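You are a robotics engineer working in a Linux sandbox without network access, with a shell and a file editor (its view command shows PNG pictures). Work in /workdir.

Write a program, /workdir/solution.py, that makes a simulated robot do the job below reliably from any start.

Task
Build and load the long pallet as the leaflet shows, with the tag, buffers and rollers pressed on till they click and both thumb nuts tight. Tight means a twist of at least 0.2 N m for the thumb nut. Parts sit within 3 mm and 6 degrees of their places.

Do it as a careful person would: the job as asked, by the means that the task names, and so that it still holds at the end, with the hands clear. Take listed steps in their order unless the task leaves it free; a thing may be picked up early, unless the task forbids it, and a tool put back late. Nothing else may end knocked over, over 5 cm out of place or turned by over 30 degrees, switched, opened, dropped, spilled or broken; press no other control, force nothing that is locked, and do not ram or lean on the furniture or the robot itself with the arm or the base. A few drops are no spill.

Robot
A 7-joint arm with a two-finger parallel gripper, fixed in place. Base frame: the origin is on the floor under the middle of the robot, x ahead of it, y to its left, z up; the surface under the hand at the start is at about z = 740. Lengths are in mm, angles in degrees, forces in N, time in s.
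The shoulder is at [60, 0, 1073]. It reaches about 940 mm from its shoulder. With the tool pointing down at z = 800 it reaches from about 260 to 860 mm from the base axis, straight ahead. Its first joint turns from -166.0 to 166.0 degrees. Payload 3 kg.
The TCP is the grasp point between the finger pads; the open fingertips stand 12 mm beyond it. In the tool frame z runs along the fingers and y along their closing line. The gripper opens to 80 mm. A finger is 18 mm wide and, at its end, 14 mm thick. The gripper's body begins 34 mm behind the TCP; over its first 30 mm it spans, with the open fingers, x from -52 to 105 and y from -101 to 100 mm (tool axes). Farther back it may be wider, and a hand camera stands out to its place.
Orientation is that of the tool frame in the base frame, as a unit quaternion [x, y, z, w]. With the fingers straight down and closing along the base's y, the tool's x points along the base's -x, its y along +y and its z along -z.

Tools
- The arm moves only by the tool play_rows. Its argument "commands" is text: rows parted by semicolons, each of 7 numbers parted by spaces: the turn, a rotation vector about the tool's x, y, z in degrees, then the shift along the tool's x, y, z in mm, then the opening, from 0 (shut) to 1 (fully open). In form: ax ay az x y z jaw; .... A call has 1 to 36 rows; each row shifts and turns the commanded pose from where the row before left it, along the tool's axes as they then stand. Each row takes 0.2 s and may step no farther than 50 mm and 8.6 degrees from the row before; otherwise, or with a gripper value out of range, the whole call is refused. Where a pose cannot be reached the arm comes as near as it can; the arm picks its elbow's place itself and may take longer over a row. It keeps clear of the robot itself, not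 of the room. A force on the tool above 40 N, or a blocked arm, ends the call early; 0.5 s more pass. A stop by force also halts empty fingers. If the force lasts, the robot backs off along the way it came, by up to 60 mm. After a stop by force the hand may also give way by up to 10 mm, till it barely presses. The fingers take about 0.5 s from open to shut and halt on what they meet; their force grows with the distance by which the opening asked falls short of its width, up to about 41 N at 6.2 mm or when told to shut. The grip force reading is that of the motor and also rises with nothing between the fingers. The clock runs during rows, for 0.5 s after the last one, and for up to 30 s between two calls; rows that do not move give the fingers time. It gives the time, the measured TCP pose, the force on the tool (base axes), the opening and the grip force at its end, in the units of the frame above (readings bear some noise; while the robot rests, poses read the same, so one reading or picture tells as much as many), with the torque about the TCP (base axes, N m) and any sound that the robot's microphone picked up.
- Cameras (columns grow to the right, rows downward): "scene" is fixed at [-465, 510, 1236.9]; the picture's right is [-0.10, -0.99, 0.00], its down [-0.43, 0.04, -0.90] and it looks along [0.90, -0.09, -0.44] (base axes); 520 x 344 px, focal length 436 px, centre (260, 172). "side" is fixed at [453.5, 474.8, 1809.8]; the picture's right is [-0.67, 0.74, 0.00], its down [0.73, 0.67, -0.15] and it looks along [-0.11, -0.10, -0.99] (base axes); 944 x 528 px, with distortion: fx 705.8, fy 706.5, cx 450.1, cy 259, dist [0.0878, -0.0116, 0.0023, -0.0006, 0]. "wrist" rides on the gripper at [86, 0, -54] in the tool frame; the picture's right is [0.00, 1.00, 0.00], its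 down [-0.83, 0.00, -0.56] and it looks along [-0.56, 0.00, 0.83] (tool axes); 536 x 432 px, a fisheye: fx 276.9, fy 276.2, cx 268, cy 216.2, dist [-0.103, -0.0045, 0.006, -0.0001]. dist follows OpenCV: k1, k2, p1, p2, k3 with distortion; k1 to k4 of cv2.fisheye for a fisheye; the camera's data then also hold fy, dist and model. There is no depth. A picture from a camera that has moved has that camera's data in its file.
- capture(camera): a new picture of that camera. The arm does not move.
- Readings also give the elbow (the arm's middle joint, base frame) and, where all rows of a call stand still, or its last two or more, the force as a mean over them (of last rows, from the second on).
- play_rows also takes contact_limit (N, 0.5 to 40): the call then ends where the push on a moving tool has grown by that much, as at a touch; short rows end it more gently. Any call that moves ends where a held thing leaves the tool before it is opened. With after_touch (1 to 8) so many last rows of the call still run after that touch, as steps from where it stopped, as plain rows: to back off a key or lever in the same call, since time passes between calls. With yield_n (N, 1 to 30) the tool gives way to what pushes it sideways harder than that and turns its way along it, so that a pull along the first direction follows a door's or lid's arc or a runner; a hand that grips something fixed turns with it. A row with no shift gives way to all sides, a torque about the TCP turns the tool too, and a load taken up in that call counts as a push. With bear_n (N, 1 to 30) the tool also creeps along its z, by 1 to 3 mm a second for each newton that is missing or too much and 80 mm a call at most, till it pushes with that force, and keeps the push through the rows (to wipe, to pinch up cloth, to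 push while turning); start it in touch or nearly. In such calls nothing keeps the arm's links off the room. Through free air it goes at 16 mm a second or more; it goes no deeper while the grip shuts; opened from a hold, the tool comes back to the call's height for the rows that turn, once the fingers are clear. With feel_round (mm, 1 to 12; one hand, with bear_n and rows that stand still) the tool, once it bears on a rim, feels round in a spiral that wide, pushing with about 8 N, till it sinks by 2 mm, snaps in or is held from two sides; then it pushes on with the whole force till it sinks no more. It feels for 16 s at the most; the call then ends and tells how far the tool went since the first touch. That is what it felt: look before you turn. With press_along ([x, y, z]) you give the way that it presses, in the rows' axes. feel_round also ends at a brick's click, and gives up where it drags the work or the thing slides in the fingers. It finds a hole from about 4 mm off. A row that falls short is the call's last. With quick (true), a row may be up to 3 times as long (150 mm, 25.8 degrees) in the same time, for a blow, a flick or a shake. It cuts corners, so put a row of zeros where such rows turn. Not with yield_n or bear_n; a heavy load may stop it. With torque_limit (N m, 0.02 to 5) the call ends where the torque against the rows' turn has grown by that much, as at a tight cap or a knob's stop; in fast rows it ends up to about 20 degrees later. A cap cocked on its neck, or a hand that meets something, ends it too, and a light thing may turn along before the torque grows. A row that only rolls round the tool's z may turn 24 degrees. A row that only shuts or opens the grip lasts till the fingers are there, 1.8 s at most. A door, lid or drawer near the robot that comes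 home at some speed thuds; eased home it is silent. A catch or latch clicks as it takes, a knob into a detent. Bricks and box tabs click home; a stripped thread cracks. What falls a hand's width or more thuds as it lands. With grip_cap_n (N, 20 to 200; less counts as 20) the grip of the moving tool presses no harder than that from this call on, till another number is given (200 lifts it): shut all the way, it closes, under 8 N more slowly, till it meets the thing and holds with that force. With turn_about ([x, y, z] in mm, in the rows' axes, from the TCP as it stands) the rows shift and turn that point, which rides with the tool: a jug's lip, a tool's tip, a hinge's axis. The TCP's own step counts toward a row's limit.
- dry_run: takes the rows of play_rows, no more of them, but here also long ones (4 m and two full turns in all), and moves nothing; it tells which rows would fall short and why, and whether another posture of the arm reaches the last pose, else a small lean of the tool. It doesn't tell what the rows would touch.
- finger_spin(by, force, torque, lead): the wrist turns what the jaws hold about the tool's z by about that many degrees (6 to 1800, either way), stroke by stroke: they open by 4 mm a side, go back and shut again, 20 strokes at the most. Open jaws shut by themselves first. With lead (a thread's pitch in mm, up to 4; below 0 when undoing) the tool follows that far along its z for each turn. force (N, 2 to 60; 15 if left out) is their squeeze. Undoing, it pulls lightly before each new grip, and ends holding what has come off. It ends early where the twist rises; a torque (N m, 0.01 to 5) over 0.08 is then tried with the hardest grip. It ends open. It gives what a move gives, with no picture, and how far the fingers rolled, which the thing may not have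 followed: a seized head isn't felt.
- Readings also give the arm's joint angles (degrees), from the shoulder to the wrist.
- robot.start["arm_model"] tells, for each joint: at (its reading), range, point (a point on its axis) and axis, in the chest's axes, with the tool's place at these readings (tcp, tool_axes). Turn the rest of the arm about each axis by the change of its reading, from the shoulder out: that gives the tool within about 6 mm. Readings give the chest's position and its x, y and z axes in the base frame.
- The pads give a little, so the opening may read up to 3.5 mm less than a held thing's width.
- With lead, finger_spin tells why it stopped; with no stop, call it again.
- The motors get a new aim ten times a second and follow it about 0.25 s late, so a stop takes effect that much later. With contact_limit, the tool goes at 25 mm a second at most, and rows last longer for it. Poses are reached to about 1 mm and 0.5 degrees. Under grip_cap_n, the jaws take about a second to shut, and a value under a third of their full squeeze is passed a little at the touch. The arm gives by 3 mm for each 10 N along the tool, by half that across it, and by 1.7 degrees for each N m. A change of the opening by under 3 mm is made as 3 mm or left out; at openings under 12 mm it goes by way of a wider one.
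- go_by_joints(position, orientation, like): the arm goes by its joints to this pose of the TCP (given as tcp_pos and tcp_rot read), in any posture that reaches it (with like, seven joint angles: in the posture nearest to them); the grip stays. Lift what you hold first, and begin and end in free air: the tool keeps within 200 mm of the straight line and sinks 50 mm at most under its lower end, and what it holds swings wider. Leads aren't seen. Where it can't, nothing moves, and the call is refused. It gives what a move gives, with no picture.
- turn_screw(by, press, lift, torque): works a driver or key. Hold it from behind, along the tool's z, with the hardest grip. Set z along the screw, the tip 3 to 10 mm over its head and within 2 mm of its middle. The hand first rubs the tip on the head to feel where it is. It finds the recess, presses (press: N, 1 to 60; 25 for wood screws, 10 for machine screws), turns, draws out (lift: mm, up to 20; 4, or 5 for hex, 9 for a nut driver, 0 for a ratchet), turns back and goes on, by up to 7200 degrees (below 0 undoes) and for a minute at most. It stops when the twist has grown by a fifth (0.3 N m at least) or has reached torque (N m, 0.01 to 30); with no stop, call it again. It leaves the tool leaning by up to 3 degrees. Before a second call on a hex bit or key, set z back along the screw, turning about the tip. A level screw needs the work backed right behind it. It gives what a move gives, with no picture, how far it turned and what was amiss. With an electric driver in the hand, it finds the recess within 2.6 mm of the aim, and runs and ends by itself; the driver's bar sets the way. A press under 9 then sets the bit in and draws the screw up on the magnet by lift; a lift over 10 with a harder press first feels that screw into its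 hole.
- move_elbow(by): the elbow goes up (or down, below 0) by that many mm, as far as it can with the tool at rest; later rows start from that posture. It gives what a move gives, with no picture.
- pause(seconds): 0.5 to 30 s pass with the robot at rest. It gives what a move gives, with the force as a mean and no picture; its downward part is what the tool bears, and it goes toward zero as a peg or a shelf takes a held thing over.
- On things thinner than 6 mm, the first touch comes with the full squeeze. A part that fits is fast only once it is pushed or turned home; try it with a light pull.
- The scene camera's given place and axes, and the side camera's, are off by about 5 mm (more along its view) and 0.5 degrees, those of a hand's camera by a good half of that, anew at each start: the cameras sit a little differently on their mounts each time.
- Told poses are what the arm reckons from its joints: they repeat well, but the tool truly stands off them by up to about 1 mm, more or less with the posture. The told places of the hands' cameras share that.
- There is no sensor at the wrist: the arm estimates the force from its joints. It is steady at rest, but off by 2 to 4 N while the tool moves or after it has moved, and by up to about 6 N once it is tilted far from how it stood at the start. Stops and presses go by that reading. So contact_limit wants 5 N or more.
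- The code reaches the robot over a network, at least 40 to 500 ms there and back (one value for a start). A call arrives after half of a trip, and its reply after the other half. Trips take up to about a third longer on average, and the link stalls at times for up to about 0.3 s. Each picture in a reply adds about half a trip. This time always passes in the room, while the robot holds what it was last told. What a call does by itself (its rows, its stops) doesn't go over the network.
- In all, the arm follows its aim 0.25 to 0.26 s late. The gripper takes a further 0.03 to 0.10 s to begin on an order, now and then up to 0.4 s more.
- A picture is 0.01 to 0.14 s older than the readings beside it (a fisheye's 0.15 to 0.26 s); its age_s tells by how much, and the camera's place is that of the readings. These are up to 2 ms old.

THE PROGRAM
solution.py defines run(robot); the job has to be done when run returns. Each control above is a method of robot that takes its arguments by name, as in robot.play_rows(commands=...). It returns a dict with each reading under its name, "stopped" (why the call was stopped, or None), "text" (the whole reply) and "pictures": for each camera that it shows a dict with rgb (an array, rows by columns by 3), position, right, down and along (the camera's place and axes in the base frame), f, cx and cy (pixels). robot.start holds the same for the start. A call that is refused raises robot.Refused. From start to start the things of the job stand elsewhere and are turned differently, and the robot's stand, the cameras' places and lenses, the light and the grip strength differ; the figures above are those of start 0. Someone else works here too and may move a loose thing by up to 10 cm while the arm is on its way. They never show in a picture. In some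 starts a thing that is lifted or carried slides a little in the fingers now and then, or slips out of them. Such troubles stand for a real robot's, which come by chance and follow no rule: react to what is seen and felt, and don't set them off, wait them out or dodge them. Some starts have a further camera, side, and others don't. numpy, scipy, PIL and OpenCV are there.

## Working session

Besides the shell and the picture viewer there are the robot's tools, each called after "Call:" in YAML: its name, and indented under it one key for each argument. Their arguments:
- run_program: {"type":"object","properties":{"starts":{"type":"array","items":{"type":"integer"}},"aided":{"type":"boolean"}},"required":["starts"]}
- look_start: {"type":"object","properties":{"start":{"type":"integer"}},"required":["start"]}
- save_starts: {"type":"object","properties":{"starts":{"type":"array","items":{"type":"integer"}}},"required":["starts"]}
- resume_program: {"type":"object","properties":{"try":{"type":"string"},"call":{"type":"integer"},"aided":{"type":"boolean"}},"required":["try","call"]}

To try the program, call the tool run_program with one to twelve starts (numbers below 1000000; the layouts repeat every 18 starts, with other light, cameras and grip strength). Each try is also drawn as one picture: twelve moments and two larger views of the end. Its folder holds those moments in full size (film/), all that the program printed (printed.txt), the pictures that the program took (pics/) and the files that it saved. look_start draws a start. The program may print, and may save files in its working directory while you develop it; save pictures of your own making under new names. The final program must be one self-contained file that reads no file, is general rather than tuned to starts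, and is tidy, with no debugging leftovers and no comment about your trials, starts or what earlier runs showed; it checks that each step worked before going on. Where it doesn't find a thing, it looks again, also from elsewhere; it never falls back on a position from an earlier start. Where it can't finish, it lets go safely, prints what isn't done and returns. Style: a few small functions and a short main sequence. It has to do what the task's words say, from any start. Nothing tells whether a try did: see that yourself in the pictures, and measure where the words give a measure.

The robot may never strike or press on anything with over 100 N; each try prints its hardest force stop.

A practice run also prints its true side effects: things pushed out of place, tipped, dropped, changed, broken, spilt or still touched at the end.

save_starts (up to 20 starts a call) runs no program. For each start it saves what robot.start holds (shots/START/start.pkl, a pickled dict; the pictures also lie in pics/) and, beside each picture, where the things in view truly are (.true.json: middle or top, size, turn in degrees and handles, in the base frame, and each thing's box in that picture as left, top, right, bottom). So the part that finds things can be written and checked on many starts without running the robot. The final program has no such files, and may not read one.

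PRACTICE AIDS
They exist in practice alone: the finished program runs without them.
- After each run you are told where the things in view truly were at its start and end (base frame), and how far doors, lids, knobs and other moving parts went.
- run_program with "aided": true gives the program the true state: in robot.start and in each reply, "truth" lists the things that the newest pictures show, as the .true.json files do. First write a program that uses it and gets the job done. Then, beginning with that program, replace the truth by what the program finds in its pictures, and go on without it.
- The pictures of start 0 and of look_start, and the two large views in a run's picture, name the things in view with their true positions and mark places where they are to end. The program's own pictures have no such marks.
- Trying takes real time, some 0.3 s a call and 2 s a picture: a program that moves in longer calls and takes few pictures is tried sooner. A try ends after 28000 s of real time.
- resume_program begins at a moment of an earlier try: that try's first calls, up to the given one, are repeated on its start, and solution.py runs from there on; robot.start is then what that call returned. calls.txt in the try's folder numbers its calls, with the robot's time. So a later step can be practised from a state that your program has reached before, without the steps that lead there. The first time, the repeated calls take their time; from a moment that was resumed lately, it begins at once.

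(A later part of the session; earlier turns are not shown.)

```bash
cd /workdir && cat src/55_bench.py
```

```text
# ---------------------------------------------------------------- what lies on the bench

@dataclass(eq=False)
class Part:
    kind: Kind
    pose: np.ndarray
    in_stand: bool = False
    seat: tuple = None  # its place on the pallet, once it sits there
    views: tuple = ()
    quality: float = 0.5  # how well it fitted the views in which it was found

    def outline(self):
        return self.kind.shape.plus(self.kind.stand) if self.in_stand else self.kind.shape

    def middle(self):
        return at(self.pose, self.kind.shape.middle())

    def tilt(self):
        angle = angle_between(self.pose[:3, 2], UP)
        return min(angle, 180 - angle) if self.kind.flips else angle

    def overlaps(self, other):
        sizes = [min(p.kind.shape.size()[:2]) for p in (self, other)]
        return norm(self.middle() - other.middle()) < max(sum(sizes) / 2.5, 12)


def resting(shape, turn):
    """The pose of the shape turned so, with its middle over the origin and its lowest point at z = 0."""
    T = frame(turn=turn)
    return shifted(T, -np.r_[at(T, shape.middle())[:2], at(T, shape.corners())[:, 2].min()])


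def ground(points, grow=0.0):
    """The height of the table, the board or the plate under points given in the pallet's frame."""
    on_board = (np.abs(points[..., :2] - BOARD_MIDDLE) < np.divide(BOARD_SIZE, 2) + grow).all(-1)
    on_plate = (np.abs(points[..., :2]) < np.divide(PLATE_SIZE, 2) + grow).all(-1)
    return np.where(on_plate, 0.0, np.where(on_board, BOARD_TOP, TABLE_TOP))


def fill(image, points, value):
    """Paints the convex hull of points given as (row, column)."""
    cv2.fillConvexPoly(image, cv2.convexHull(np.round(points[:, 1::-1] * 16).astype(np.int32)), value, shift=4)
    return image


class Terrain:
    """How high everything stands: a map with millimetre cells, in the pallet's frame."""
    CORNER, SIZE = np.array([-800, -450]), (1600, 900)

    def __init__(self, pallet, things):
        self.pallet, self.to_map = pallet, frame((*-self.CORNER, 0)) @ inv(pallet)
        heights = np.full(self.SIZE, TABLE_TOP, np.float32)
        solids = [at(self.to_map @ pose, corners) for shape, pose in things for _, _, corners in shape.solids]
        for corners in sorted(solids, key=lambda c: c[:, 2].max()):
            fill(heights, corners, corners[:, 2].max())
        self.near, self.wide = (cv2.dilate(heights, cv2.getStructuringElement(cv2.MORPH_ELLIPSE, (d, d))) for d in (3, 11))
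        self.clear = cv2.distanceTransform((np.abs(heights - BOARD_TOP) < 1).astype(np.uint8), cv2.DIST_L2, 3)

    def under(self, heights, points):
        """The map's values at points given in its own frame."""
        i, j = (np.clip(np.rint(points[..., k]).astype(int), 0, self.SIZE[k] - 1) for k in (0, 1))
        return heights[i, j]

    def room(self, heights, poses, points):
        """For each pose, how far the lowest of the points that ride on it stays over the map."""
        T = self.to_map @ np.asarray(poses)
        p = points @ T[:, :3, :3].transpose(0, 2, 1) + T[:, None, :3, 3]
        return (p[..., 2] - self.under(heights, p)).min(-1)


def likeness(tints, tint):
    """How far colours speak for this tint rather than for the board's or the table's, from 0 to 1."""
    def near(t):
        hue = 0.028 + 0.2 * np.hypot(t[0], t[1])
        return np.exp(-0.5 * (((tints - t) / (hue, hue, 0.4)) ** 2).sum(-1))
    own = near(tint)
    return own / (own + 0.02 + sum(near(t) for t in (BOARD_TINT, TABLE_TINT) if t != tint))


def is_table(tints):
    return norm(tints[..., :2] - TABLE_TINT[:2], axis=-1) < 0.08


def footprint(shape, T, cell):
    """A filter that takes the mean under the shape less most of the mean just round it."""
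    half = int(norm(shape.size()) / 2 / cell) + 5
    inside = fill(np.zeros((2 * half + 1,) * 2, np.uint8), at(T, shape.corners()) / cell + half, 1)
    ring = cv2.dilate(inside, np.ones((9, 9))) - cv2.dilate(inside, np.ones((3, 3)))
    return (inside / inside.sum() - 0.7 * ring / ring.sum()).astype(np.float32)


def peaks(score, least, count):
    found = np.argwhere((score >= cv2.dilate(score, np.ones((11, 11)))) & (score > least))
    return sorted(map(tuple, found), key=lambda i: -score[i])[:count]


def showing(views, part):
    """The two nearest views that show the part."""
    shown = [v for v in views if v.shows(at(inv(v.eye), [part.middle()]))[0]]
    return sorted(shown, key=lambda v: norm(v.eye[:3, 3] - part.middle()))[:2]


class Mosaic:
    """The bench's colours from above, in the pallet's frame, put together from several views."""
    CELL = 2.0

    def __init__(self, bench, views):
        eyes = at(inv(bench.pallet), [v.eye[:3, 3] for v in views])
        low, high = (eyes - 1.3 * eyes[:, 2:] - 60).min(0), (eyes + 1.3 * eyes[:, 2:] + 60).max(0)
        self.points = grid(np.arange(low[0], high[0], self.CELL), np.arange(max(low[1], -300), high[1], self.CELL), [0])[:, :, 0]
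        self.points[..., 2] = np.maximum(ground(self.points), BOARD_TOP) + 10
        self.eyes = eyes
        total, weights = 0, 0
        for view, eye in zip(views, eyes):
            rgb, shown = view.onto(at(bench.pallet, self.points))
            weight = shown * (200 / norm(self.points - eye, axis=2)) ** 8
            total, weights = total + weight[..., None] * rgb, weights + weight
        self.shown = weights > 0
        self.tints = bench.tints(total / (weights[..., None] + 1e-12))

    def spots(self, i, j):
        """Where a part that shows in this cell may lie: on the board or the plate, or lower down on the table."""
        point = self.points[i, j]
        sight = point - min(self.eyes, key=lambda eye: norm(eye - point))
        lower = point + sight * (TABLE_TOP - BOARD_TOP) / sight[2]
        inner = np.divide(BOARD_SIZE, 2) - 3
        upper = np.clip(point[:2], BOARD_MIDDLE - inner, BOARD_MIDDLE + inner)
        return [upper] * int(norm(upper - point[:2]) < 12) + [lower[:2]] * int(ground(lower) == TABLE_TOP)

    def likeness(self, tint):
        return (likeness(self.tints, tint) * self.shown).astype(np.float32)


class Bench:
    """What is known of the pallet, the parts and the things round them."""

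    def __init__(self, pallet, views):
        self.pallet = pallet
        self.parts, self.mistaken = [], []
        front = at(pallet, grid(np.arange(-150, 151, 10), np.arange(-130, -85, 10), [BOARD_TOP])[:, :, 0])
        self.white = np.median(np.vstack([rgb[shown] for rgb, shown in (v.onto(front) for v in views)]), 0)
        mosaic = Mosaic(self, views)
        table = (is_table(mosaic.tints) & mosaic.shown).astype(np.float32)
        self.table_edge = mosaic.points[0, np.argmax(table.sum(0) > 0.4 * mosaic.shown.sum(0) + 1), 1]
        self.fixtures = [(BOARD, pallet), self.find_leaflet(views), self.find_heaps(mosaic, table)]

    def tints(self, rgb):
        f = np.log((rgb + 8) / (self.white + 8))
        return np.stack([f[..., 0] - f[..., 1], f[..., 2] - f[..., 1], f[..., 1]], -1)

    def things(self):
        return [(PALLET, self.pallet)] + [(p.outline(), p.pose) for p in self.parts]

    def terrain(self, without=None):
        parts = [(p.outline(), p.pose) for p in self.parts if p is not without]
        return Terrain(self.pallet, [(PALLET, self.pallet), *self.fixtures, *parts])

    def find_leaflet(self, views):
        """The leaflet behind the board, as a staircase of boxes."""
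        width, height = LEAFLET_SIZE
        along, up = np.linspace(-0.5, 0.5, 11) * (width - 12), range(15, 100, 20)
        inner = [(x, 3, 0) for x in along] + [(x, y, 0) for x in along[[0, -1]] for y in up]
        outer = [(x, -3, 0) for x in along] + [(x, y, 0) for x in (-width / 2 - 6, width / 2 + 6) for y in up]
        lean = frame(turn=(90 - LEAFLET_LEAN, 0, 0))

        def best(places):
            feet = [self.pallet @ frame((x, y, TABLE_TOP), (0, 0, yaw)) for x, y, yaw in places]
            points, score = np.array([at(foot @ lean, inner + outer) for foot in feet]), 0
            for rgb, shown in (view.onto(points) for view in views):
                table = (is_table(self.tints(rgb)) - 0.5) * shown
                score = score + table[:, len(inner):].sum(1) - table[:, :len(inner)].sum(1)
            return places[score.argmax()], feet[score.argmax()]

        place, _ = best(grid(np.arange(-250, 251, 14), np.arange(105, 200, 6), np.arange(-9, 10, 3)).reshape(-1, 3))
        _, foot = best(place + grid(np.arange(-12, 13, 4), np.arange(-6, 7, 2), np.arange(-3, 4)).reshape(-1, 3))
        stairs = Shape(1000)
        for y, z in at(lean, [(0, s, 0) for s in range(10, height + 10, 10)])[:, 1:]:
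            stairs.prism(rect(width + 8, 260 - 2 * y, 0, 125), 0, z)
        return stairs, foot

    def find_heaps(self, mosaic, table):
        """Big things on the table beside the board."""
        x, y = mosaic.points[..., 0], mosaic.points[..., 1]
        beside = (np.abs(x) > BOARD_SIZE[0] / 2 + 5) & (y > self.table_edge + 20) & mosaic.shown
        other = (beside & (cv2.blur(table, (5, 5)) < 0.3)).astype(np.uint8)
        big = cv2.morphologyEx(other, cv2.MORPH_OPEN, cv2.getStructuringElement(cv2.MORPH_ELLIPSE, (33, 33)))
        inward = cv2.distanceTransform(big, cv2.DIST_L2, 3)[::5, ::5] * mosaic.CELL
        heaps = Shape(1000)
        for (x, y, _), depth in zip(mosaic.points[::5, ::5][inward > 0], inward[inward > 0]):
            heaps.prism(rect(10, 10, x, y), TABLE_TOP, TABLE_TOP + min(15 + depth, 55))
        return heaps, self.pallet

    def stands_out(self, part, view):
        """How well the part's colour fills its outline in the view and ends there, from 0 to 1."""
        corners = [view.pixels(at(inv(view.eye) @ part.pose, c))[:, ::-1] for _, _, c in part.outline().solids]
        inside = np.zeros(view.rgb.shape[:2], np.uint8)
        for c in corners:
            fill(inside, c, 1)
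        ring = cv2.dilate(inside, np.ones((11, 11))) - cv2.dilate(inside, np.ones((5, 5)))
        within, around = (likeness(self.tints(view.rgb[zone > 0]), part.kind.tint).sum() / max(zone.sum(), 1)
                          for zone in (inside, ring))
        return min(1.0, 1.6 * within) * (1 - 0.8 * around)

    def settled(self, part):
        """The pose near the part's own in which it comes to rest on the ground."""
        pose, slopes = inv(self.pallet) @ part.pose, grid(*[np.arange(-12, 13) / 12] * 2).reshape(-1, 2)
        for steepest in (0.3, 0.04):
            middle, points = at(pose, part.kind.shape.middle()), at(pose, part.kind.shape.edges[:, :3])
            points = points[points[:, 2] < points[:, 2].min() + 14][::2]
            rises = (ground(points) - points[:, 2] - steepest * slopes @ (points - middle)[:, :2].T).max(1)
            best = np.argmin(rises + 0.3 * steepest * norm(slopes, axis=1))
            turn = np.degrees(steepest * np.cross(np.r_[slopes[best], 0], UP))
            pose = frame(middle + rises[best] * UP, turn) @ frame(-middle) @ pose
        return self.pallet @ pose

    def refine(self, part, views, aslant=False):
        """How well the part fits the views, and the part as fitted: resting on the ground, or else aslant."""
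        spread = (6, 6, 4, 8, 8, 12) if aslant else (6, 6, 0.02, 0.02, 0.02, 12)
        for reaches in ((7, 5, 3), (2, 1.5)):
            start = part.pose if aslant or part.in_stand else self.settled(part)
            pose, quality = fit(views, part.outline(), start, spread, reaches, self.things())
            part = replace(part, pose=pose, views=tuple(views))
        return quality * np.mean([self.stands_out(part, v) for v in views]), part

    def polish(self, part, views, tries=6):
        """Refines the part from several starting poses."""
        best = self.refine(part, views)
        for x, y, yaw in np.random.default_rng(0).normal(size=(tries, 3)) * 4:
            part = best[1]
            pose = frame(part.middle() + (x, y, 0), (0, 0, yaw)) @ frame(-part.middle()) @ part.pose
            best = max(best, self.refine(replace(part, pose=pose), views), key=first)
        return best

    def lying(self, kind, spot, yaw, turn):
        """Parts of that kind that rest on the side given by the turn, at a spot in the pallet's frame."""
        foot = self.pallet @ frame((*spot[:2], ground(spot)), (0, 0, yaw))
        one_sided = not kind.flips and 0 < norm(turn) < 180
        return [Part(kind, foot @ spin(back) @ resting(kind.shape, turn)) for back in (0, 180)[:1 + one_sided]]

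    def guesses(self, kind, mosaic, free):
        """Parts of this kind, lying in any way, where the colours speak for one."""
        like = mosaic.likeness(kind.tint)
        for turn in ((0, 0, 0), *kind.rests):
            in_stand = kind.stand is not None and not any(turn)
            shape = kind.stand if in_stand else kind.shape
            yaws = [0] if kind.is_round and turn[1] % 180 == 0 else range(0, 180, 10)
            filters = [footprint(shape, spin(yaw) @ resting(kind.shape, turn), mosaic.CELL) for yaw in yaws]
            scores = np.array([cv2.filter2D(like, -1, f) for f in filters])
            for i, j in peaks(scores.max(0) * free, 0.25, len(kind.seats) + 4):
                for spot in mosaic.spots(i, j):
                    for part in self.lying(kind, spot, yaws[scores[:, i, j].argmax()], turn):
                        yield replace(part, in_stand=in_stand)

    def lacks(self, kind):
        return sum(p.kind is kind for p in self.parts) < len(kind.seats)

    def candidates(self, views):
        """What may be one of the parts that are lacking, the likeliest first."""
        mosaic, terrain, found = Mosaic(self, views), self.terrain(), []
        tops = terrain.under(terrain.near, mosaic.points[..., :2] - terrain.CORNER)
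        x, y = mosaic.points[..., 0], mosaic.points[..., 1]
        free = (tops < ground(mosaic.points) + 8) & (y > self.table_edge + 5) & (np.abs(x) < 580)
        for kind in filter(self.lacks, STEPS):
            for guess in self.guesses(kind, mosaic, free):
                nearest = showing(views, guess)
                if nearest:
                    quality, part = self.refine(guess, nearest)
                    quality, part = self.polish(part, nearest, 4) if 0.15 < quality < 0.55 else (quality, part)
                    found.append((quality * (1.2 if part.tilt() < 25 else 1), part))
        return sorted(found, key=first, reverse=True)

    def take_stock(self, views):
        """Forgets the loose parts that aren't where they were, and finds those that are lacking."""
        for part in [p for p in self.parts if p.seat is None and showing(views, p)]:
            self.parts.remove(part)
            quality, found = self.refine(part, showing(views, part))
            if quality > 0.7 * part.quality:
                self.parts.append(found)
        for quality, part in self.candidates(views):
            taken = self.parts + [p for p in self.mistaken if p.kind is part.kind]
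            if quality > 0.33 and self.lacks(part.kind) and not any(part.overlaps(p) for p in taken):
                quality, part = self.polish(part, part.views)
                self.parts.append(replace(part, quality=quality))

    def seated(self, kind, seat, view):
        """How well the view shows a part of that kind on or over the seat, and the part."""
        covers = [(PALLET, self.pallet)] + [(p.kind.shape, p.pose) for p in self.parts if p.seat != seat]
        fits = [fit([view], kind.shape, self.pallet @ frame(np.add(seat, rise * UP)), (0.1, 0.1, 3, 3, 3, 1), (5, 3, 2, 1.5),
                    covers, self.pallet) for rise in np.arange(0, kind.mouth - seat[2] + 3, 4)]
        pose, quality = max(fits, key=lambda f: f[1])
        return quality, Part(kind, pose, seat=seat)

    def examine(self, part, view):
        """The part as a close view shows it, or None if it isn't there."""
        quality, found = self.polish(part, [view])
        if quality < 0.6 and not part.in_stand:
            spot = at(inv(self.pallet), found.middle())
            others = [self.refine(p, [view]) for turn in ((0, 0, 0), *part.kind.rests) if part.kind.rests
                      for yaw in range(0, 180, 30) for p in self.lying(part.kind, spot, yaw, turn)]
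            others.append(self.refine(found, [view, *part.views], aslant=True))
            quality, found = max([(1.2 * quality, found), *others], key=first)
        return found if quality > 0.3 else None
```

```bash
cd /workdir && cat src/60_plan.py src/70_job.py src/80_main.py
```

```text
# ---------------------------------------------------------------- planning how to take and set a part

PLAYS = ((14, 0.0), (8, 1.0), (4.5, 3.0))  # how much wider than the part the fingers come down, and its cost
RELEASE = 5.0  # how far they open to let go


@dataclass(eq=False)
class Hold:
    """A way to hold a part."""
    part: Part
    held: np.ndarray  # the part's pose in the tool's frame
    width: float
    cost: float
    opening: float = 80.0
    hooks: bool = False  # the fingertips only reach into a block's nest, to slide it

    def tool(self, pose=None):
        """The tool's pose that has the part at this pose, or where it lies."""
        return (self.part.pose if pose is None else pose) @ inv(self.held)


@lru_cache(None)
def finger_skin(opening):
    return finger_shape(opening).skin(5)


def pose_costs(poses, opening, terrain, finger_terrain):
    """How awkward each tool pose is; infinite where the arm doesn't reach it or the hand would touch something."""
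    spare, turn = slack(poses), YAW_PLAY - np.abs(wound(poses))
    cost = np.maximum(25 - spare, 0) / 8 + np.maximum(40 - turn, 0) / 20 + (lean_of(poses) / 20) ** 2
    cost[(spare < 7) | (turn < 5) | (norm(wrist_from_shoulder(poses)[:, :2], axis=1) < 260)] = np.inf
    fingers = finger_skin(round(opening))
    for heights, points, least, easy in ((finger_terrain.near, fingers, 0.5, 0), (terrain.wide, HAND, 3, 15),
                                         (finger_terrain.wide, fingers, -99, 0)):
        able = np.isfinite(cost)
        room = terrain.room(heights, poses[able], points)
        cost[able] += np.where(room < least, np.inf, np.clip(easy - room, 0, 12) / 6)
    return cost


def levelled(part):
    """The part's pose, turned within its symmetry so that z is not downward and a round part's y is level."""
    kind, pose = part.kind, part.pose
    if kind.flips and pose[2, 2] < 0:
        pose = pose @ kind.turns()[-1]
    return pose @ spin(bearing(pose[2, :2])) if kind.is_round else pose


def grasp_for(kind, pitch, offset, floors):
    """The tool's pose in the part's frame: on its middle, but with the fingertips over the floors.

    Also tells how long a stretch of the part then lies between the pads.
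    """
    grasp, heights = frame(turn=(0, pitch, 0)) @ DOWN, np.arange(kind.waist + 0.5, kind.shape.size()[2])
    grasp[:3, 3] = offset, 0, heights.mean()
    for up, height in floors * 2:
        grasp[:3, 3] += up * max(0, height - (at(grasp, [(-9, 0, FINGERTIP), (9, 0, FINGERTIP)]) @ up).min())
    x, _, z = at(inv(grasp), np.outer(heights, UP) + (offset, 0, 0)).T
    return grasp, np.sum((np.abs(x) < 8.5) & (-7 < z) & (z < 10.5))


def holds(part, for_seat, height=2.5):
    """All ways to hold the part, to fit it or just to set it down, with the fingertips that high over its ground."""
    kind, level = part.kind, levelled(part)
    for azimuth in range(0, 360, 15 if kind.is_round else 90):
        pose, corners = level @ spin(azimuth), at(spin(-azimuth), kind.shape.corners())
        (length, width, _), up = np.ptp(corners, axis=0).round(), pose[2, :3] * (1, 0, 1)
        if width > 50 or norm(up) < 0.92:
            continue
        up, upright = up / norm(up), bearing(up[[2, 0]])
        span = 8 * int((length / 72 if for_seat else length / 16 - 1.5) * (length > 50))
        for pitch, offset in product(np.arange(-60, 61, 5) + 5 * round(upright / 5), range(-span, span + 1, 8)):
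            if for_seat and abs(pitch) > kind.most_lean():
                continue
            floor = (UP, kind.tip if for_seat else 2.5)
            if abs(upright) > 135:
                floor = (np.sign(np.sin(np.radians(pitch))) * np.eye(3)[0], 2.5 - length / 2)
            grasp, bite = grasp_for(kind, pitch, offset, [(up, (corners @ up).min() + height), floor])
            if bite >= 5:
                cost = max(10 - bite, 0) / 2 + abs(offset) / 12 + max(18 - length, 0) / 4 * (not kind.is_round)
                yield Hold(part, inv(pose @ grasp) @ part.pose, width, cost)


def pickable(ways, now, terrain, finger_terrain):
    """Those of the holds that the hand can take, the easiest first."""
    found = []
    for width in {hold.width for hold in ways}:
        alike = [hold for hold in ways if hold.width == width]
        poses = np.array([hold.tool() for hold in alike])
        costs = np.array([pose_costs(poses, width + play, terrain, finger_terrain) + extra for play, extra in PLAYS])
        found += [replace(hold, cost=hold.cost + c.min(), opening=width + PLAYS[c.argmin()][0])
                  for hold, c in zip(alike, (costs + np.abs(wound(poses) - wound(now)) / 120).T)]
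    return sorted((hold for hold in found if hold.cost < np.inf), key=lambda hold: hold.cost)


def seat_poses(hold, seat, terrain):
    """The tool poses that have the held part on that seat, and their costs."""
    poses = np.array([hold.tool(terrain.pallet @ frame(seat) @ turn) for turn in hold.part.kind.turns()])
    lean = lean_of(poses)
    return poses, np.where(lean < hold.part.kind.most_lean() + 12, (lean / 15) ** 2, np.inf)


def spare_poses(hold, terrain):
    """Tool poses that set the held part on a free spot, upright or, if upside down, on its side; and their costs."""
    leans = np.arange(-50, 51, 5)
    tilts = np.array([replace(hold.part, pose=hand_pose((0, 0, 0), 0, lean) @ hold.held).tilt() for lean in leans])
    askew = np.abs(tilts - 90 * (hold.part.tilt() > 135))
    costs = np.where(askew < 28, askew / 3, np.inf)
    spots = grid(np.arange(-320, 321, 20), np.arange(-150, 61, 15), [BOARD_TOP]).reshape(-1, 3)
    spots = spots[norm((at(terrain.pallet, spots) - SHOULDER)[:, :2], axis=1) < 770]
    all_poses, all_costs = np.zeros((0, 4, 4)), np.zeros(0)
    for k, yaw in product(np.argsort(costs + (leans / 20) ** 2)[:3], range(0, 360, 30)):
        if costs[k] < np.inf:
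            tool = hand_pose((0, 0, 0), yaw, leans[k])
            points = at(tool @ hold.held, hold.part.kind.shape.edges[::5, :3])
            tool[:3, 3] = -np.r_[points.mean(0)[:2], at(tool @ hold.held, hold.part.kind.shape.corners())[:, 2].min()]
            clear = terrain.under(terrain.clear, spots[:, None, :2] + (points + tool[:3, 3])[:, :2] - terrain.CORNER).min(1)
            poses = terrain.pallet @ np.array([shifted(tool, spot) for spot in spots[clear > 8]]).reshape(-1, 4, 4)
            way = norm(poses[:, :3, 3] - hold.part.middle(), axis=1)
            all_poses = np.vstack([all_poses, poses])
            all_costs = np.r_[all_costs, costs[k] + np.maximum(30 - clear[clear > 8], 0) / 5 + way / 100]
    best = np.argsort(all_costs)[:600]
    return all_poses[best], all_costs[best]


def best_goal(hold, seat, now, terrain):
    """The cost and the tool's pose for putting the held part on the seat or, with no seat, on a free spot."""
    poses, costs = seat_poses(hold, seat, terrain) if seat else spare_poses(hold, terrain)
    costs = costs + pose_costs(poses, hold.width + RELEASE, terrain, terrain) + np.abs(wound(poses) - wound(now)) / 120
    return min(zip(costs, poses), key=first, default=(np.inf, None))


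def plans(bench, part, seat, now):
    """A few good ways to bring the part to the seat or to a free spot, as (cost, hold, goal of the tool)."""
    around, found = bench.terrain(without=part), []
    ways = [hold for height in (2.5, 1.5 + BOARD_TOP - TABLE_TOP) for hold in holds(part, seat is not None, height)]
    for hold in pickable(ways, now, bench.terrain(), around):
        if len(found) > 5 and (seat is None or hold.cost > min(map(first, found))):
            break
        cost, goal = best_goal(hold, seat, hold.tool(), around)
        if cost < np.inf:
            found.append((hold.cost + cost, hold, goal))
    return found


def hooks(block):
    """All ways to set the fingertips into the block's nest."""
    for (opening, offset), yaw, lean in product(((54, 0), (30, 12), (30, -12), (14, 20), (14, -20)), (90, -90),
                                                range(-45, 46, 5)):
        grasp = hand_pose((0, 0, 0), yaw, lean)
        tips = at(grasp, [(-9, 0, FINGERTIP), (9, 0, FINGERTIP)])
        lowest = tips[tips[:, 2] < tips[:, 2].min() + 4].mean(0)[1], tips[:, 2].min()
        grasp[:3, 3] = offset, -lowest[0], NEST_FLOOR + 1.5 - lowest[1]
        yield Hold(block, inv(grasp), opening, abs(offset) / 8, opening, hooks=True)


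def slides(bench, block, now):
    """Ways to slide the block along the board to where it can be gripped, as (cost, hold, goal of the tool)."""
    terrain, around, found = bench.terrain(), bench.terrain(without=block), []
    grips = np.array([hold.tool() for hold in holds(block, True) if abs(hold.held[0, 3]) < 4])
    ways = list(hooks(block))
    ease = [hold.cost + abs(wound(hold.tool()) - wound(now)) / 120
            + pose_costs(hold.tool()[None], hold.opening, terrain, terrain)[0] for hold in ways]
    for heading in range(0, 360, 45):
        along = (block.pose @ spin(heading))[:3, 0] * (1, 1, 0)
        path = np.array([frame(along * length) for length in range(0, 200, 8)])
        free = around.room(around.near, path @ block.pose, BLOCK.shape.edges[:, :3]) > -3
        free &= ground(np.array([at(inv(bench.pallet) @ T, block.middle()) for T in path]), -3) == BOARD_TOP
        path = path[:np.argmin(np.r_[free, False])]
        if len(path) < 5:
            continue
        costs = pose_costs((path[:, None] @ grips).reshape(-1, 4, 4), 52, around, around).reshape(len(path), -1).min(1)
        costs = np.maximum.reduce([costs[1:-2], costs[2:-1], costs[3:]]) + np.arange(len(path) - 3) / 12
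        for cost, hold in zip(ease, ways):
            poses = path[:costs.argmin() + 4] @ hold.tool()
            if cost + costs.min() < np.inf and (hold.opening > 50 or heading % 180 == 90) and \
                    pose_costs(poses, hold.opening, around, around).max() < np.inf:
                found.append((cost + costs.min() + (heading % 180 != 90) * 2, hold, poses[-1]))
    return found


# ---------------------------------------------------------------- handling parts

SURVEY = [(x, -85, 170) for x in (370, 230, 60, -110, -280)] + [(x, 45, 170) for x in (-230, 20, 280)]
LOOK_FROM = 32.0  # the height over a part from which it is examined before it is gripped


def way_down(tool):
    """The direction nearest to straight down that keeps a part between the fingers."""
    way = tool[:3, 1] * tool[2, 1] - UP
    return way / norm(way)


class Worker:
    """Moves parts about the bench with the arm."""

    def __init__(self, robot):
        self.arm = Arm(robot)
        self.bench = self.hold = None

    def start(self):
        pallet = calibrate(self.arm, find_pallet(self.arm))
        views = [self.look_from(over(pallet, pos)) for pos in SURVEY]
        self.bench = Bench(pallet, views)
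        self.bench.take_stock(views)

    def look_from(self, pose):
        self.arm.move(pose)
        return self.arm.look()

    def survey(self):
        poses = [over(self.bench.pallet, pos) for pos in SURVEY]
        self.arm.opening = 80.0
        self.travel(poses[0])
        self.bench.take_stock([self.look_from(pose) for pose in poses])

    def travel(self, target):
        """Goes up, across and down to the target, clear of all that stands on the bench."""
        arm, terrain = self.arm, self.bench.terrain()
        points = [HAND, finger_skin(round(self.hold.width if self.hold else arm.opening))]
        if self.hold:
            points.append(at(self.hold.held, self.hold.part.kind.shape.edges[:, :3]))
        path = np.array([arm.aim, *between(arm.aim, target, 8)])
        height = (path[:, 2, 3] + 12 - terrain.room(terrain.wide, path, np.vstack(points))).max()
        corners = [shifted(T, (height - T[2, 3]) * UP) for T in (arm.aim, target) if height > T[2, 3]]
        arm.move(*corners, target, step=30 if self.hold else 45)

    def choose(self, parts, seat):
        """How to bring one of the parts to the seat or, failing that, to a better spot: a hold, a goal, the seat."""
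        for goal_seat in (seat, None):
            options = [option for part in parts for option in (
                slides(self.bench, part, self.arm.aim) if part.kind is BLOCK and goal_seat is None
                else plans(self.bench, part, goal_seat, self.arm.aim))]
            for cost, hold, goal in sorted(options, key=first)[:8]:
                if self.arm.reaches(hold.tool(), goal):
                    note('plan', hold.part.kind.name, goal_seat, 'cost %.1f lean %d/%d wound %d/%d open %d' % (cost, lean_of(hold.tool()), lean_of(goal), wound(hold.tool()), wound(goal), hold.opening), 'at', at(inv(self.bench.pallet), hold.part.middle()), 'tilt %d' % hold.part.tilt())
                    return hold, goal, goal_seat
        raise Trouble("no way was found to take it")

    def approach(self, kind, seat):
        """Brings the open hand over a part of that kind and looks at it closely. Returns as `choose` does."""
        arm, bench = self.arm, self.bench
        parts = [p for p in bench.parts if p.kind is kind and p.seat is None]
        if not parts:
            raise Trouble("it was not found")
        hold, goal, goal_seat = self.choose(parts, seat)
        for _ in range(3):
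            above = shifted(hold.tool(), -LOOK_FROM * way_down(hold.tool()))
            arm.opening = hold.opening
            self.travel(above)
            view = arm.look()
            bench.parts.remove(hold.part)
            part = bench.examine(hold.part, view)
            if part is None:
                bench.mistaken.append(hold.part)
                raise Trouble("it was not where it had been seen")
            note('examined', part.middle() - hold.part.middle(), 'tilt %.0f' % part.tilt())
            bench.parts.append(part)
            hold, goal, goal_seat = self.choose([part], seat)
            if norm(hold.tool()[:2, 3] - above[:2, 3]) < 25 and norm(turn_of(inv(above) @ hold.tool())) < 25:
                break
        arm.opening = hold.opening
        self.travel(shifted(hold.tool(), -22 * way_down(hold.tool())))
        return hold, goal, goal_seat

    def reach_down(self, tool):
        """Lowers the open hand to that pose."""
        self.arm.centre(tool, way_down(tool))
        self.arm.push(tool[:3, 3] - self.arm.pose[:3, 3], 8, step=5)
        if norm((self.arm.pose - tool)[:3, 3]) > 3:
            raise Trouble("the fingers met something on their way down")

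    def pick(self, hold):
        arm, part = self.arm, hold.part
        self.reach_down(hold.tool())
        arm.grip(0)
        if not hold.width - 3.5 < arm.width < hold.width + 1.5:
            raise Trouble("the fingers did not close on it")
        self.bench.parts.remove(part)
        if part.in_stand:
            self.bench.fixtures.append((part.kind.stand, part.pose))
        off = at(inv(arm.pose), hold.tool()[:3, 3]) * (1, 0, 1)
        self.hold = replace(hold, held=shifted(hold.held, off), part=replace(part, in_stand=False, views=()))

    def let_go(self):
        """Opens the fingers a little and lifts the hand clear."""
        arm, self.hold = self.arm, None
        arm.grip(arm.width + 1 + RELEASE)
        arm.move(shifted(arm.aim, -35 * way_down(arm.aim)), step=12)
        arm.aim = arm.pose

    def slide(self, hold, goal):
        """Draws a block along the board by its nest."""
        arm = self.arm
        self.reach_down(hold.tool())
        if not arm.push(-4 * UP, 6, step=1):
            raise Trouble("the floor of the nest was not felt")
        arm.move(shifted(arm.aim, 1.2 * UP))
        way = (goal - hold.tool())[:3, 3]
        arm.push(way, 15, step=5)
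        arm.move(shifted(arm.aim, -2 * way / norm(way)), shifted(arm.aim, 35 * UP))
        self.bench.parts.remove(hold.part)

    def sight(self):
        """Looks at the held part and the pallet. Corrects the hold and returns the pallet's pose as seen from here."""
        hold, bench, view = self.hold, self.bench, self.arm.look()
        shape, expected = hold.part.kind.shape, view.tool @ hold.held
        pose, quality = fit([view], shape, expected, (1, 0.5, 0.03, 0.5, 3, 0.5), (4, 3, 2, 1.5), bench.things(), view.tool)
        p2, q2 = fit([view], shape, expected, (3, 0.5, 3, 0.5, 8, 0.5), (9, 7, 5, 3, 2, 1.5), bench.things(), view.tool)
        def d(P): return at(inv(view.tool), at(P, shape.middle())) - at(hold.held, shape.middle()), turn_of(inv(view.tool) @ P @ inv(hold.held))[1].round(1)
        note('sight', *d(pose), 'q %.2f' % quality, 'free', *d(p2), 'q %.2f' % q2)
        if q2 > 1.15 * quality:
            pose, quality = p2, q2
        if quality < 0.25:
            raise Trouble("the part was not seen in the fingers")
        hold.held = inv(view.tool) @ pose
        covers = [(shape, pose)] + [(p.kind.shape, p.pose) for p in bench.parts]
        pallet, quality = fit([view], PALLET, bench.pallet, (1, 1, 0.03, 0.01, 0.01, 0.3), (3, 2, 1.5), covers)
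        note('pallet', at(inv(bench.pallet), pallet[:3, 3]), 'q %.2f' % quality)
        return pallet

    def set_down(self):
        """Puts the held part on a free spot of the board."""
        self.travel(shifted(self.arm.aim, 25 * UP))
        self.sight()
        _, goal = best_goal(self.hold, None, self.arm.aim, self.bench.terrain())
        if goal is None:
            raise Trouble("no free spot was found for it")
        self.travel(shifted(goal, 12 * UP))
        self.arm.push(-16 * UP, 6)
        self.let_go()

    def height_over(self, target):
        """How far the held part's foot is above that pose's."""
        return min((self.arm.pose @ self.hold.held @ T)[2, 3] for T in self.hold.part.kind.turns()) - target[2, 3]

    def line_up(self, seat):
        """Holds the part just over the mouth of its seat. Returns the tool's pose for the seat."""
        arm, kind, terrain = self.arm, self.hold.part.kind, self.bench.terrain()
        depth = kind.mouth - seat[2]
        cost, goal = best_goal(self.hold, seat, arm.aim, terrain)
        if cost == np.inf:
            raise Trouble("it can't be fitted as it is held")
        self.travel(shifted(goal, (depth + 12) * UP))
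        turn = inv(self.bench.pallet @ frame(seat)) @ goal @ self.hold.held
        for _ in range(2):
            pallet = self.sight()
            goal = self.hold.tool(pallet @ frame(seat) @ turn)
            arm.move(shifted(goal, (depth + 3) * UP), step=10)
        arm.centre(goal, UP)
        return goal

    def insert(self, seat):
        """Puts the held part on its seat and presses it home."""
        arm, kind = self.arm, self.hold.part.kind
        clicks = arm.clicks
        for attempt in range(3):
            goal = self.line_up(seat)
            def left(what):
                note(what, at(inv(self.bench.pallet), arm.pose[:3, 3]) - at(inv(self.bench.pallet), goal[:3, 3]))
                return arm.pose[2, 3] - goal[2, 3]
            arm.push(-(left('lined') + 4) * UP, 6, step=2)
            if left('touch') > 1.5:
                if DEV: arm.look()
                if kind.clicks:
                    arm.push(-(left('pre') + 10) * UP, 22, step=1.5)
                if left('pushed') > 1.5 and arm.clicks == clicks:
                    if DEV: arm.look()
                    arm.play([arm.aim] * 3, bear_n=20 if kind.clicks else 8, feel_round=2 + attempt,
                             press_along=list(-arm.aim[2, :3]))
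            if left('end') < 3 or arm.clicks > clicks:
                break
        else:
            raise Trouble("it did not go onto its seat")
        self.let_go()
        return arm.clicks > clicks

    def press(self, seat, kind):
        """Presses a part down on its seat with the fingertips."""
        top = self.bench.pallet @ frame(seat) @ frame((0, 0, kind.shape.size()[2] + FINGERTIP))
        poses = np.array([top @ hand_pose((0, 0, 0), yaw, lean) for yaw in range(0, 360, 90) for lean in (-15, 0, 15)])
        terrain = self.bench.terrain()
        costs = pose_costs(shifted(poses, 2 * UP), 9, terrain, terrain) + np.abs(wound(poses) - wound(self.arm.aim)) / 120
        depth = kind.mouth - seat[2]
        self.arm.opening = 9.0
        self.travel(shifted(poses[costs.argmin()], (depth + 6) * UP))
        self.arm.push(-(depth + 18) * UP, 28, step=1.5)
        note('pressed', at(inv(top), self.arm.pose[:3, 3]))
        self.arm.move(shifted(self.arm.aim, 35 * UP), step=12)
        self.arm.aim = self.arm.pose

    def tighten(self, seat):
        """Runs the nut on that stud down and tightens it."""
        arm, height, terrain = self.arm, seat[2], self.bench.terrain()
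        for _ in range(5):
            pos = at(self.bench.pallet, (*seat[:2], height + NUT.tip + FINGERTIP))
            tool = hand_pose(pos, bearing(pos - SHOULDER) + YAW_MIDDLE)
            arm.opening = NUT.shape.size()[0] + 8
            self.travel(shifted(tool, 20 * UP))
            self.reach_down(tool)
            reply = arm.robot.finger_spin(by=1800, force=15, torque=NUT_TWIST, lead=THREAD_PITCH)
            stop = arm.read(reply) or ""
            arm.aim, arm.opening = arm.pose, arm.width
            arm.move(shifted(arm.aim, 30 * UP), step=12)
            if "twist" in stop and reply["fingers rolled"] < 90:
                return
            height = max(NEST_FLOOR, height - reply["fingers rolled"] / 360 * THREAD_PITCH)
        raise Trouble("it did not get tight")


# ---------------------------------------------------------------- the job

def fit_part(worker, kind, seat):
    """One try at bringing a part of that kind to the seat. Tells whether it sits there now."""
    hold, goal, goal_seat = worker.approach(kind, seat)
    if hold.hooks:
        worker.slide(hold, goal)
        return False
    worker.pick(hold)
    if goal_seat is None:
        worker.set_down()
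        return False
    clicked = worker.insert(seat)
    if kind.clicks and not clicked:
        worker.press(seat, kind)
    quality, part = worker.bench.seated(kind, seat, worker.arm.look())
    note('SEATED', kind.name, 'q %.2f' % quality, at(inv(worker.bench.pallet), part.pose[:3, 3]) - seat, 'tilt %.1f' % part.tilt(), clicked)
    worker.bench.parts.append(part)
    if kind is NUT:
        worker.tighten(seat)
        part.pose = worker.bench.pallet @ frame((*seat[:2], NEST_FLOOR))
    return True


def fill_seat(worker, kind, seat):
    for _ in range(6):
        try:
            if fit_part(worker, kind, seat):
                return
        except Trouble as why:
            note('TROUBLE', kind.name, why)
            print(kind.name, why)
            worker.arm.move(shifted(worker.arm.pose, 30 * UP), step=12)
            if worker.hold and worker.arm.width > 2:
                worker.set_down()
            worker.hold = None
        worker.survey()
    print("gave up", kind.name)


def run(robot):
    worker = Worker(robot)
    worker.start()
    for kind in STEPS:
        for seat in kind.seats:
            fill_seat(worker, kind, seat)
    worker.travel(over(worker.bench.pallet, (0, -40, 150)))
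    worker.arm.look()
```

```bash
cd /workdir && cat dev/rec.py dev/nospin.py dev/snap.py dev/lib.py dev/det2.py dev/plan1.py; ls runs dev tmp | head -150
```

```text
# ======== development only
import pickle, traceback
PLAIN=('stopped','text','t','tcp_pos','tcp_rot','force','wrist_torque','gripper_width','grip_force','joint angles','elbow',"joints allow a turn about the tool's z of",'chest position','chest axes','truth','pictures','mean force','stops so far')
class Recorder:
    def __init__(self, robot):
        self._r=robot; self.start=robot.start; self.Refused=robot.Refused; self.log=[('start',{},robot.start)]
    def __getattr__(self, name):
        f=getattr(self._r,name)
        def call(**kw):
            try: r=f(**kw)
            except Exception as e:
                self.log.append((name,kw,{'refused':str(e),'pictures':{}})); raise
            self.log.append((name,kw,r))
            if name not in ('capture',):
                extra={k.replace('the tool went since the first touch','went'):v for k,v in r.items() if k not in PLAIN and not k.startswith('stopped')}
                opts=' '.join('%s=%s'%(k,np.round(v,2)) for k,v in kw.items() if k!='commands')
                stop=(r['stopped'] or '').replace('stopped in ','').replace('the force on the tool ','').split(';')[0].split(' (')[0][:70]
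                note(' #%d'%(len(self.log)-1),name[:4],len(kw.get('commands','').split(';')),opts,'t',r.get('t'),r.get('tcp_pos'),'F',r.get('force'),'w',r.get('gripper_width'),stop,extra or '')
            else: note(' #%d'%(len(self.log)-1),'capture')
            return r
        return call
def note(*a):
    with open('notes.txt','a') as f: print(*a,file=f)
def recorded(main):
    def run(robot):
        np.set_printoptions(suppress=True,linewidth=200,precision=2)
        rec=Recorder(robot)
        try: main(rec)
        finally: pickle.dump(rec.log,open('log.pkl','wb'))
    return run
DEV=True
Worker.tighten=lambda self,seat: None
run=recorded(run)

SNAPS=[]
def _p(p): return dict(kind=STEPS.index(p.kind),pose=p.pose.copy(),in_stand=p.in_stand,seat=p.seat,views=[v.call for v in p.views],quality=p.quality)
_look=Arm.look
def _dlook(self):
    v=_look(self); r=self.robot; v.call=(len(r.log)-1) if not hasattr(r,'i') else r.i
    SNAPS.append(('look',v.call,self.correction,self.mount,self.width)); return v
Arm.look=_dlook
def _wrap(cls,name,info):
    f=getattr(cls,name)
    def g(self,*a,**k):
        b=self if cls is Bench else self.bench
        d=dict(pallet=b.pallet.copy(),parts=[_p(p) for p in b.parts],white=b.white,after=SNAPS[-1][1],**info(self,*a))
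        SNAPS.append((name,SNAPS[-1][1],d)); return f(self,*a,**k)
    setattr(cls,name,g)
_wrap(Bench,'examine',lambda s,part,view:dict(part=_p(part),view=view.call))
_wrap(Bench,'take_stock',lambda s,views:dict(views=[v.call for v in views]))
_wrap(Bench,'seated',lambda s,kind,seat,view,*a:dict(kind=STEPS.index(kind),seat=seat,view=view.call))
_wrap(Worker,'sight',lambda s,*a:dict(part=_p(s.hold.part),held=s.hold.held.copy()))
_wrap(Worker,'insert',lambda s,seat,*a:dict(part=_p(s.hold.part),held=s.hold.held.copy(),seat=seat))
def snapped(main):
    def run(robot):
        try: main(robot)
        finally: pickle.dump(SNAPS,open('snaps.pkl','wb'))
    return run
import glob,pickle,json,sys,time,os
exec(compile(''.join(open(f).read() for f in sorted(glob.glob('/workdir/src/*.py'))),'sol','exec'))
from cam import tagframe
np.set_printoptions(suppress=True,linewidth=200,precision=2)
def true_pallet(i):
    o,R=tagframe(i%18);return frame(o+R@[-305,57,765],(0,0,-45))
def truth(i):
    T={}
    for c in ['side','wrist','scene']:
        for t in json.load(open(f'/workdir/shots/{i%18}/pics/000_{c}.true.json'))['things']: T[(t['name'],tuple(t['centre']))]=t
    return [t for t in T.values() if 'board' not in t['name']]
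def overlay(v,items,k=3,gain=1.3):
    im=cv2.resize(cv2.convertScaleAbs(v.rgb[:,:,::-1],alpha=gain),None,fx=k,fy=k,interpolation=cv2.INTER_CUBIC)
    for sh,P in items:
        T=inv(v.eye)@P;e=sh.seen_edges(inv(T)[:3,3]);q=at(T,e[:,:3]);q=q[v.shows(q)]
        for p in v.pixels(q): cv2.circle(im,tuple(int(round(x)) for x in ((p+.5)*k-.5)*8),5,(0,255,0),-1,cv2.LINE_AA,3)
    return im
def look_at(arm,p):
    r=arm.robot; arm.robot=type('R',(),{'capture':lambda s,**k:{'pictures':{'wrist':p}}})()
    v=arm.look(); arm.robot=r; return v
class Fake:
    def __init__(s,log): s.start=log[0][2]; s.log=log; s.i=0
    def __getattr__(s,n):
        def f(**k): s.i+=1; return s.log[s.i][2]
        return f
def replay(run):
    log=pickle.load(open(glob.glob('/workdir/runs/%s*/log.pkl'%run)[0],'rb'))
    arm=Arm(Fake(log));pallet=calibrate(arm,find_pallet(arm))
    def view(c):
        while not log[c][2].get('pictures'): c+=1
        k=c
        while 'tcp_pos' not in log[k][2]: k-=1
        arm.read(log[k][2]); return look_at(arm,log[c][2]['pictures']['wrist'])
    return pallet,view,arm
class Run:
    """A recorded run with its snapshots."""
    def __init__(s,name):
        d=glob.glob('/workdir/runs/%s*'%name)[0];s.name=os.path.basename(d)
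        s.log=pickle.load(open(d+'/log.pkl','rb'));S=pickle.load(open(d+'/snaps.pkl','rb'))
        s.looks={x[1]:x[2:] for x in S if x[0]=='look'};s.snaps=[x for x in S if x[0]!='look'];s._b=None;s._v={}
    def view(s,c):
        if c not in s._v:
            corr,mount,w=s.looks[c];v=View(s.log[c][2]['pictures']['wrist'],corr);v.tool=v.told@inv(mount);v.covers=[(finger_shape(w,1.5),v.tool)];v.call=c;s._v[c]=v
        return s._v[c]
    def part(s,p): return Part(STEPS[p['kind']],p['pose'].copy(),p['in_stand'],p['seat'],tuple(s.view(c) for c in p['views']),p['quality'])
    def bench(s,d):
        import copy
        if s._b is None:
            f=[x for x in s.snaps if x[0]=='take_stock'][0][2];s._b=Bench(f['pallet'],[s.view(c) for c in f['views']])
        b=copy.copy(s._b);b.pallet=d['pallet'];b.fixtures=list(b.fixtures);b.mistaken=[];b.parts=[s.part(p) for p in d['parts']];return b
    def of(s,name): return [x[2] for x in s.snaps if x[0]==name]
    def tool(s,c):
        while 'tcp_pos' not in s.log[c][2]: c-=1
        r=s.log[c][2];return frame(r['tcp_pos'],Rotation.from_quat(r['tcp_rot']).as_rotvec(degrees=True))
def crop(v,items,centre,size=320,k=3,text='',gain=1.2):
    im=overlay(v,items,k,gain);c=(v.pixels(at(inv(v.eye),centre))*k).astype(int).clip(0,[im.shape[1],im.shape[0]]);h=size//2
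    im=cv2.copyMakeBorder(im,h,h,h,h,0)[c[1]:c[1]+size,c[0]:c[0]+size].copy();cv2.putText(im,text,(4,16),0,.5,(0,0,255),2);return im
def sheet(tiles,n=5,f='/workdir/tmp/a.png'):
    tiles=list(tiles);n=min(n,len(tiles))
    while len(tiles)%n: tiles.append(tiles[0]*0)
    cv2.imwrite(f,np.vstack([np.hstack(tiles[i:i+n]) for i in range(0,len(tiles),n)]))
import sys; sys.path.insert(0,'/workdir/dev')
from det import *
def bench_of(run):
    f='/workdir/tmp/%s_parts.pkl'%run
    pallet,V=load(run);b=Bench(pallet,V)
    if os.path.exists(f):
        b.parts=[Part(STEPS[k],P,s) for k,P,s in pickle.load(open(f,'rb'))]
    else:
        b.take_stock(V)
        pickle.dump([(STEPS.index(p.kind),p.pose,p.in_stand) for p in b.parts],open(f,'wb'))
    return b,V
if __name__=='__main__':
  for run in RUNS[int(sys.argv[1]):int(sys.argv[2])]:
    f='/workdir/tmp/%s_parts.pkl'%run
    if os.path.exists(f): os.remove(f)
    t0=time.time();b,V=bench_of(run);T=truth(int(run.split('start')[1]));s='%s %.0fs n=%d'%(run[4:],time.time()-t0,len(b.parts))
    for p in b.parts:
        d,t=min(((norm(p.middle()-t['centre']),t) for t in T if p.kind.name.split()[-1] in t['name']),key=lambda x:x[0])
        tt=t['tilt']
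        if d>2.5 or abs(p.tilt()-tt)>4 or p.quality<.4: s+=' | %s q%.2f d%.0f tilt %d/%d (%d,%d)'%(p.kind.name,p.quality,d,p.tilt(),tt,*at(inv(b.pallet),p.middle())[:2])
    print(s)
import sys; sys.path.insert(0,'/workdir/dev')
from det2 import *
def desc(h,goal,b):
    G=inv(h.held); loc=at(h.held,h.part.kind.shape.middle())
    return 'l%d/%d p%.0f'%(lean_of(h.tool()),lean_of(goal),h.opening-h.width)+(' x%.0f'%loc[0] if abs(loc[0])>6 else '')
for run in RUNS[int(sys.argv[1]):int(sys.argv[2])]:
    b,V=bench_of(run);now=over(b.pallet,(0,0,100));s=run[4:]+':';t0=time.time()
    for kind in STEPS:
        for seat in kind.seats:
            for rep in range(3):
                loose=[p for p in b.parts if p.kind is kind and p.seat is None]
                P=[x for p in loose for x in plans(b,p,seat,now)]
                if P:
                    c,h,g=min(P,key=first);p=h.part
                    if p.in_stand: b.fixtures.append((kind.stand,p.pose));p.in_stand=False
                    if c>3: s+=' | %s %.1f %s'%(kind.name[:5],c,desc(h,g,b))
                    p.pose=g@h.held;p.seat=seat;now=g
                    if kind is NUT: p.pose=shifted(p.pose,-9*UP)
                    break
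                P=[x for p in loose for x in (slides(b,p,now) if kind is BLOCK else plans(b,p,None,now))]
                if not P: s+=' | %s NO PLAN'%kind.name;break
                c,h,g=min(P,key=first);p=h.part;t=p.tilt();dd=desc(h,g,b);d=at(inv(b.pallet),(g@h.held)[:3,3])-at(inv(b.pallet),p.pose[:3,3]);p.pose=g@h.held
                s+=' | %s MOVE %.1f %s tilt %d>%d'%(kind.name[:5],c,dd+' by %d,%d w%d'%(*d[:2],wound(g)),t,p.tilt())
                sp=at(inv(b.pallet),p.middle());p.pose=b.lying(kind,sp,bearing((inv(b.pallet)@p.pose)[:3,0]),(0,0,0))[0].pose
    print(s,'%.0fs'%(time.time()-t0))
dev:
ana1.py
ana2.py
base.py
cam.py
det.py
det2.py
exp1.py
exp2.py
exp3.py
exp4.py
exp5.py
exp6.py
exp7.py
exp8.py
exp9.py
geo.py
lib.py
nospin.py
plan1.py
rec.py
sheet.py
snap.py
vis.py

runs:
002_start8
003_start8
004_start8
005_start0
006_start0
007_start0
007_start10
007_start13
007_start14
007_start16
007_start4
007_start5
007_start9
008_start0
009_start0
010_start12
011_start19
011_start20
011_start21
011_start22
011_start23
011_start24
011_start27
011_start28
011_start31
011_start32
012_start22
012_start3

tmp:
007_start0.pkl
007_start0_parts.pkl
007_start13.pkl
007_start13_parts.pkl
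007_start14.pkl
007_start14_parts.pkl
007_start16.pkl
007_start16_parts.pkl
007_start4.pkl
007_start4_parts.pkl
007_start5.pkl
007_start5_parts.pkl
011_start19.pkl
011_start19_parts.pkl
011_start20.pkl
011_start20_parts.pkl
011_start21.pkl
011_start21_parts.pkl
011_start22.pkl
011_start22_parts.pkl
011_start23.pkl
011_start23_parts.pkl
011_start24.pkl
011_start24_parts.pkl
011_start27.pkl
011_start27_parts.pkl
011_start28.pkl
011_start28_parts.pkl
011_start31.pkl
011_start31_parts.pkl
011_start32.pkl
011_start32_parts.pkl
a.png
a.py
m.png
side0.png
side1.png
side2.png
tab.py
```

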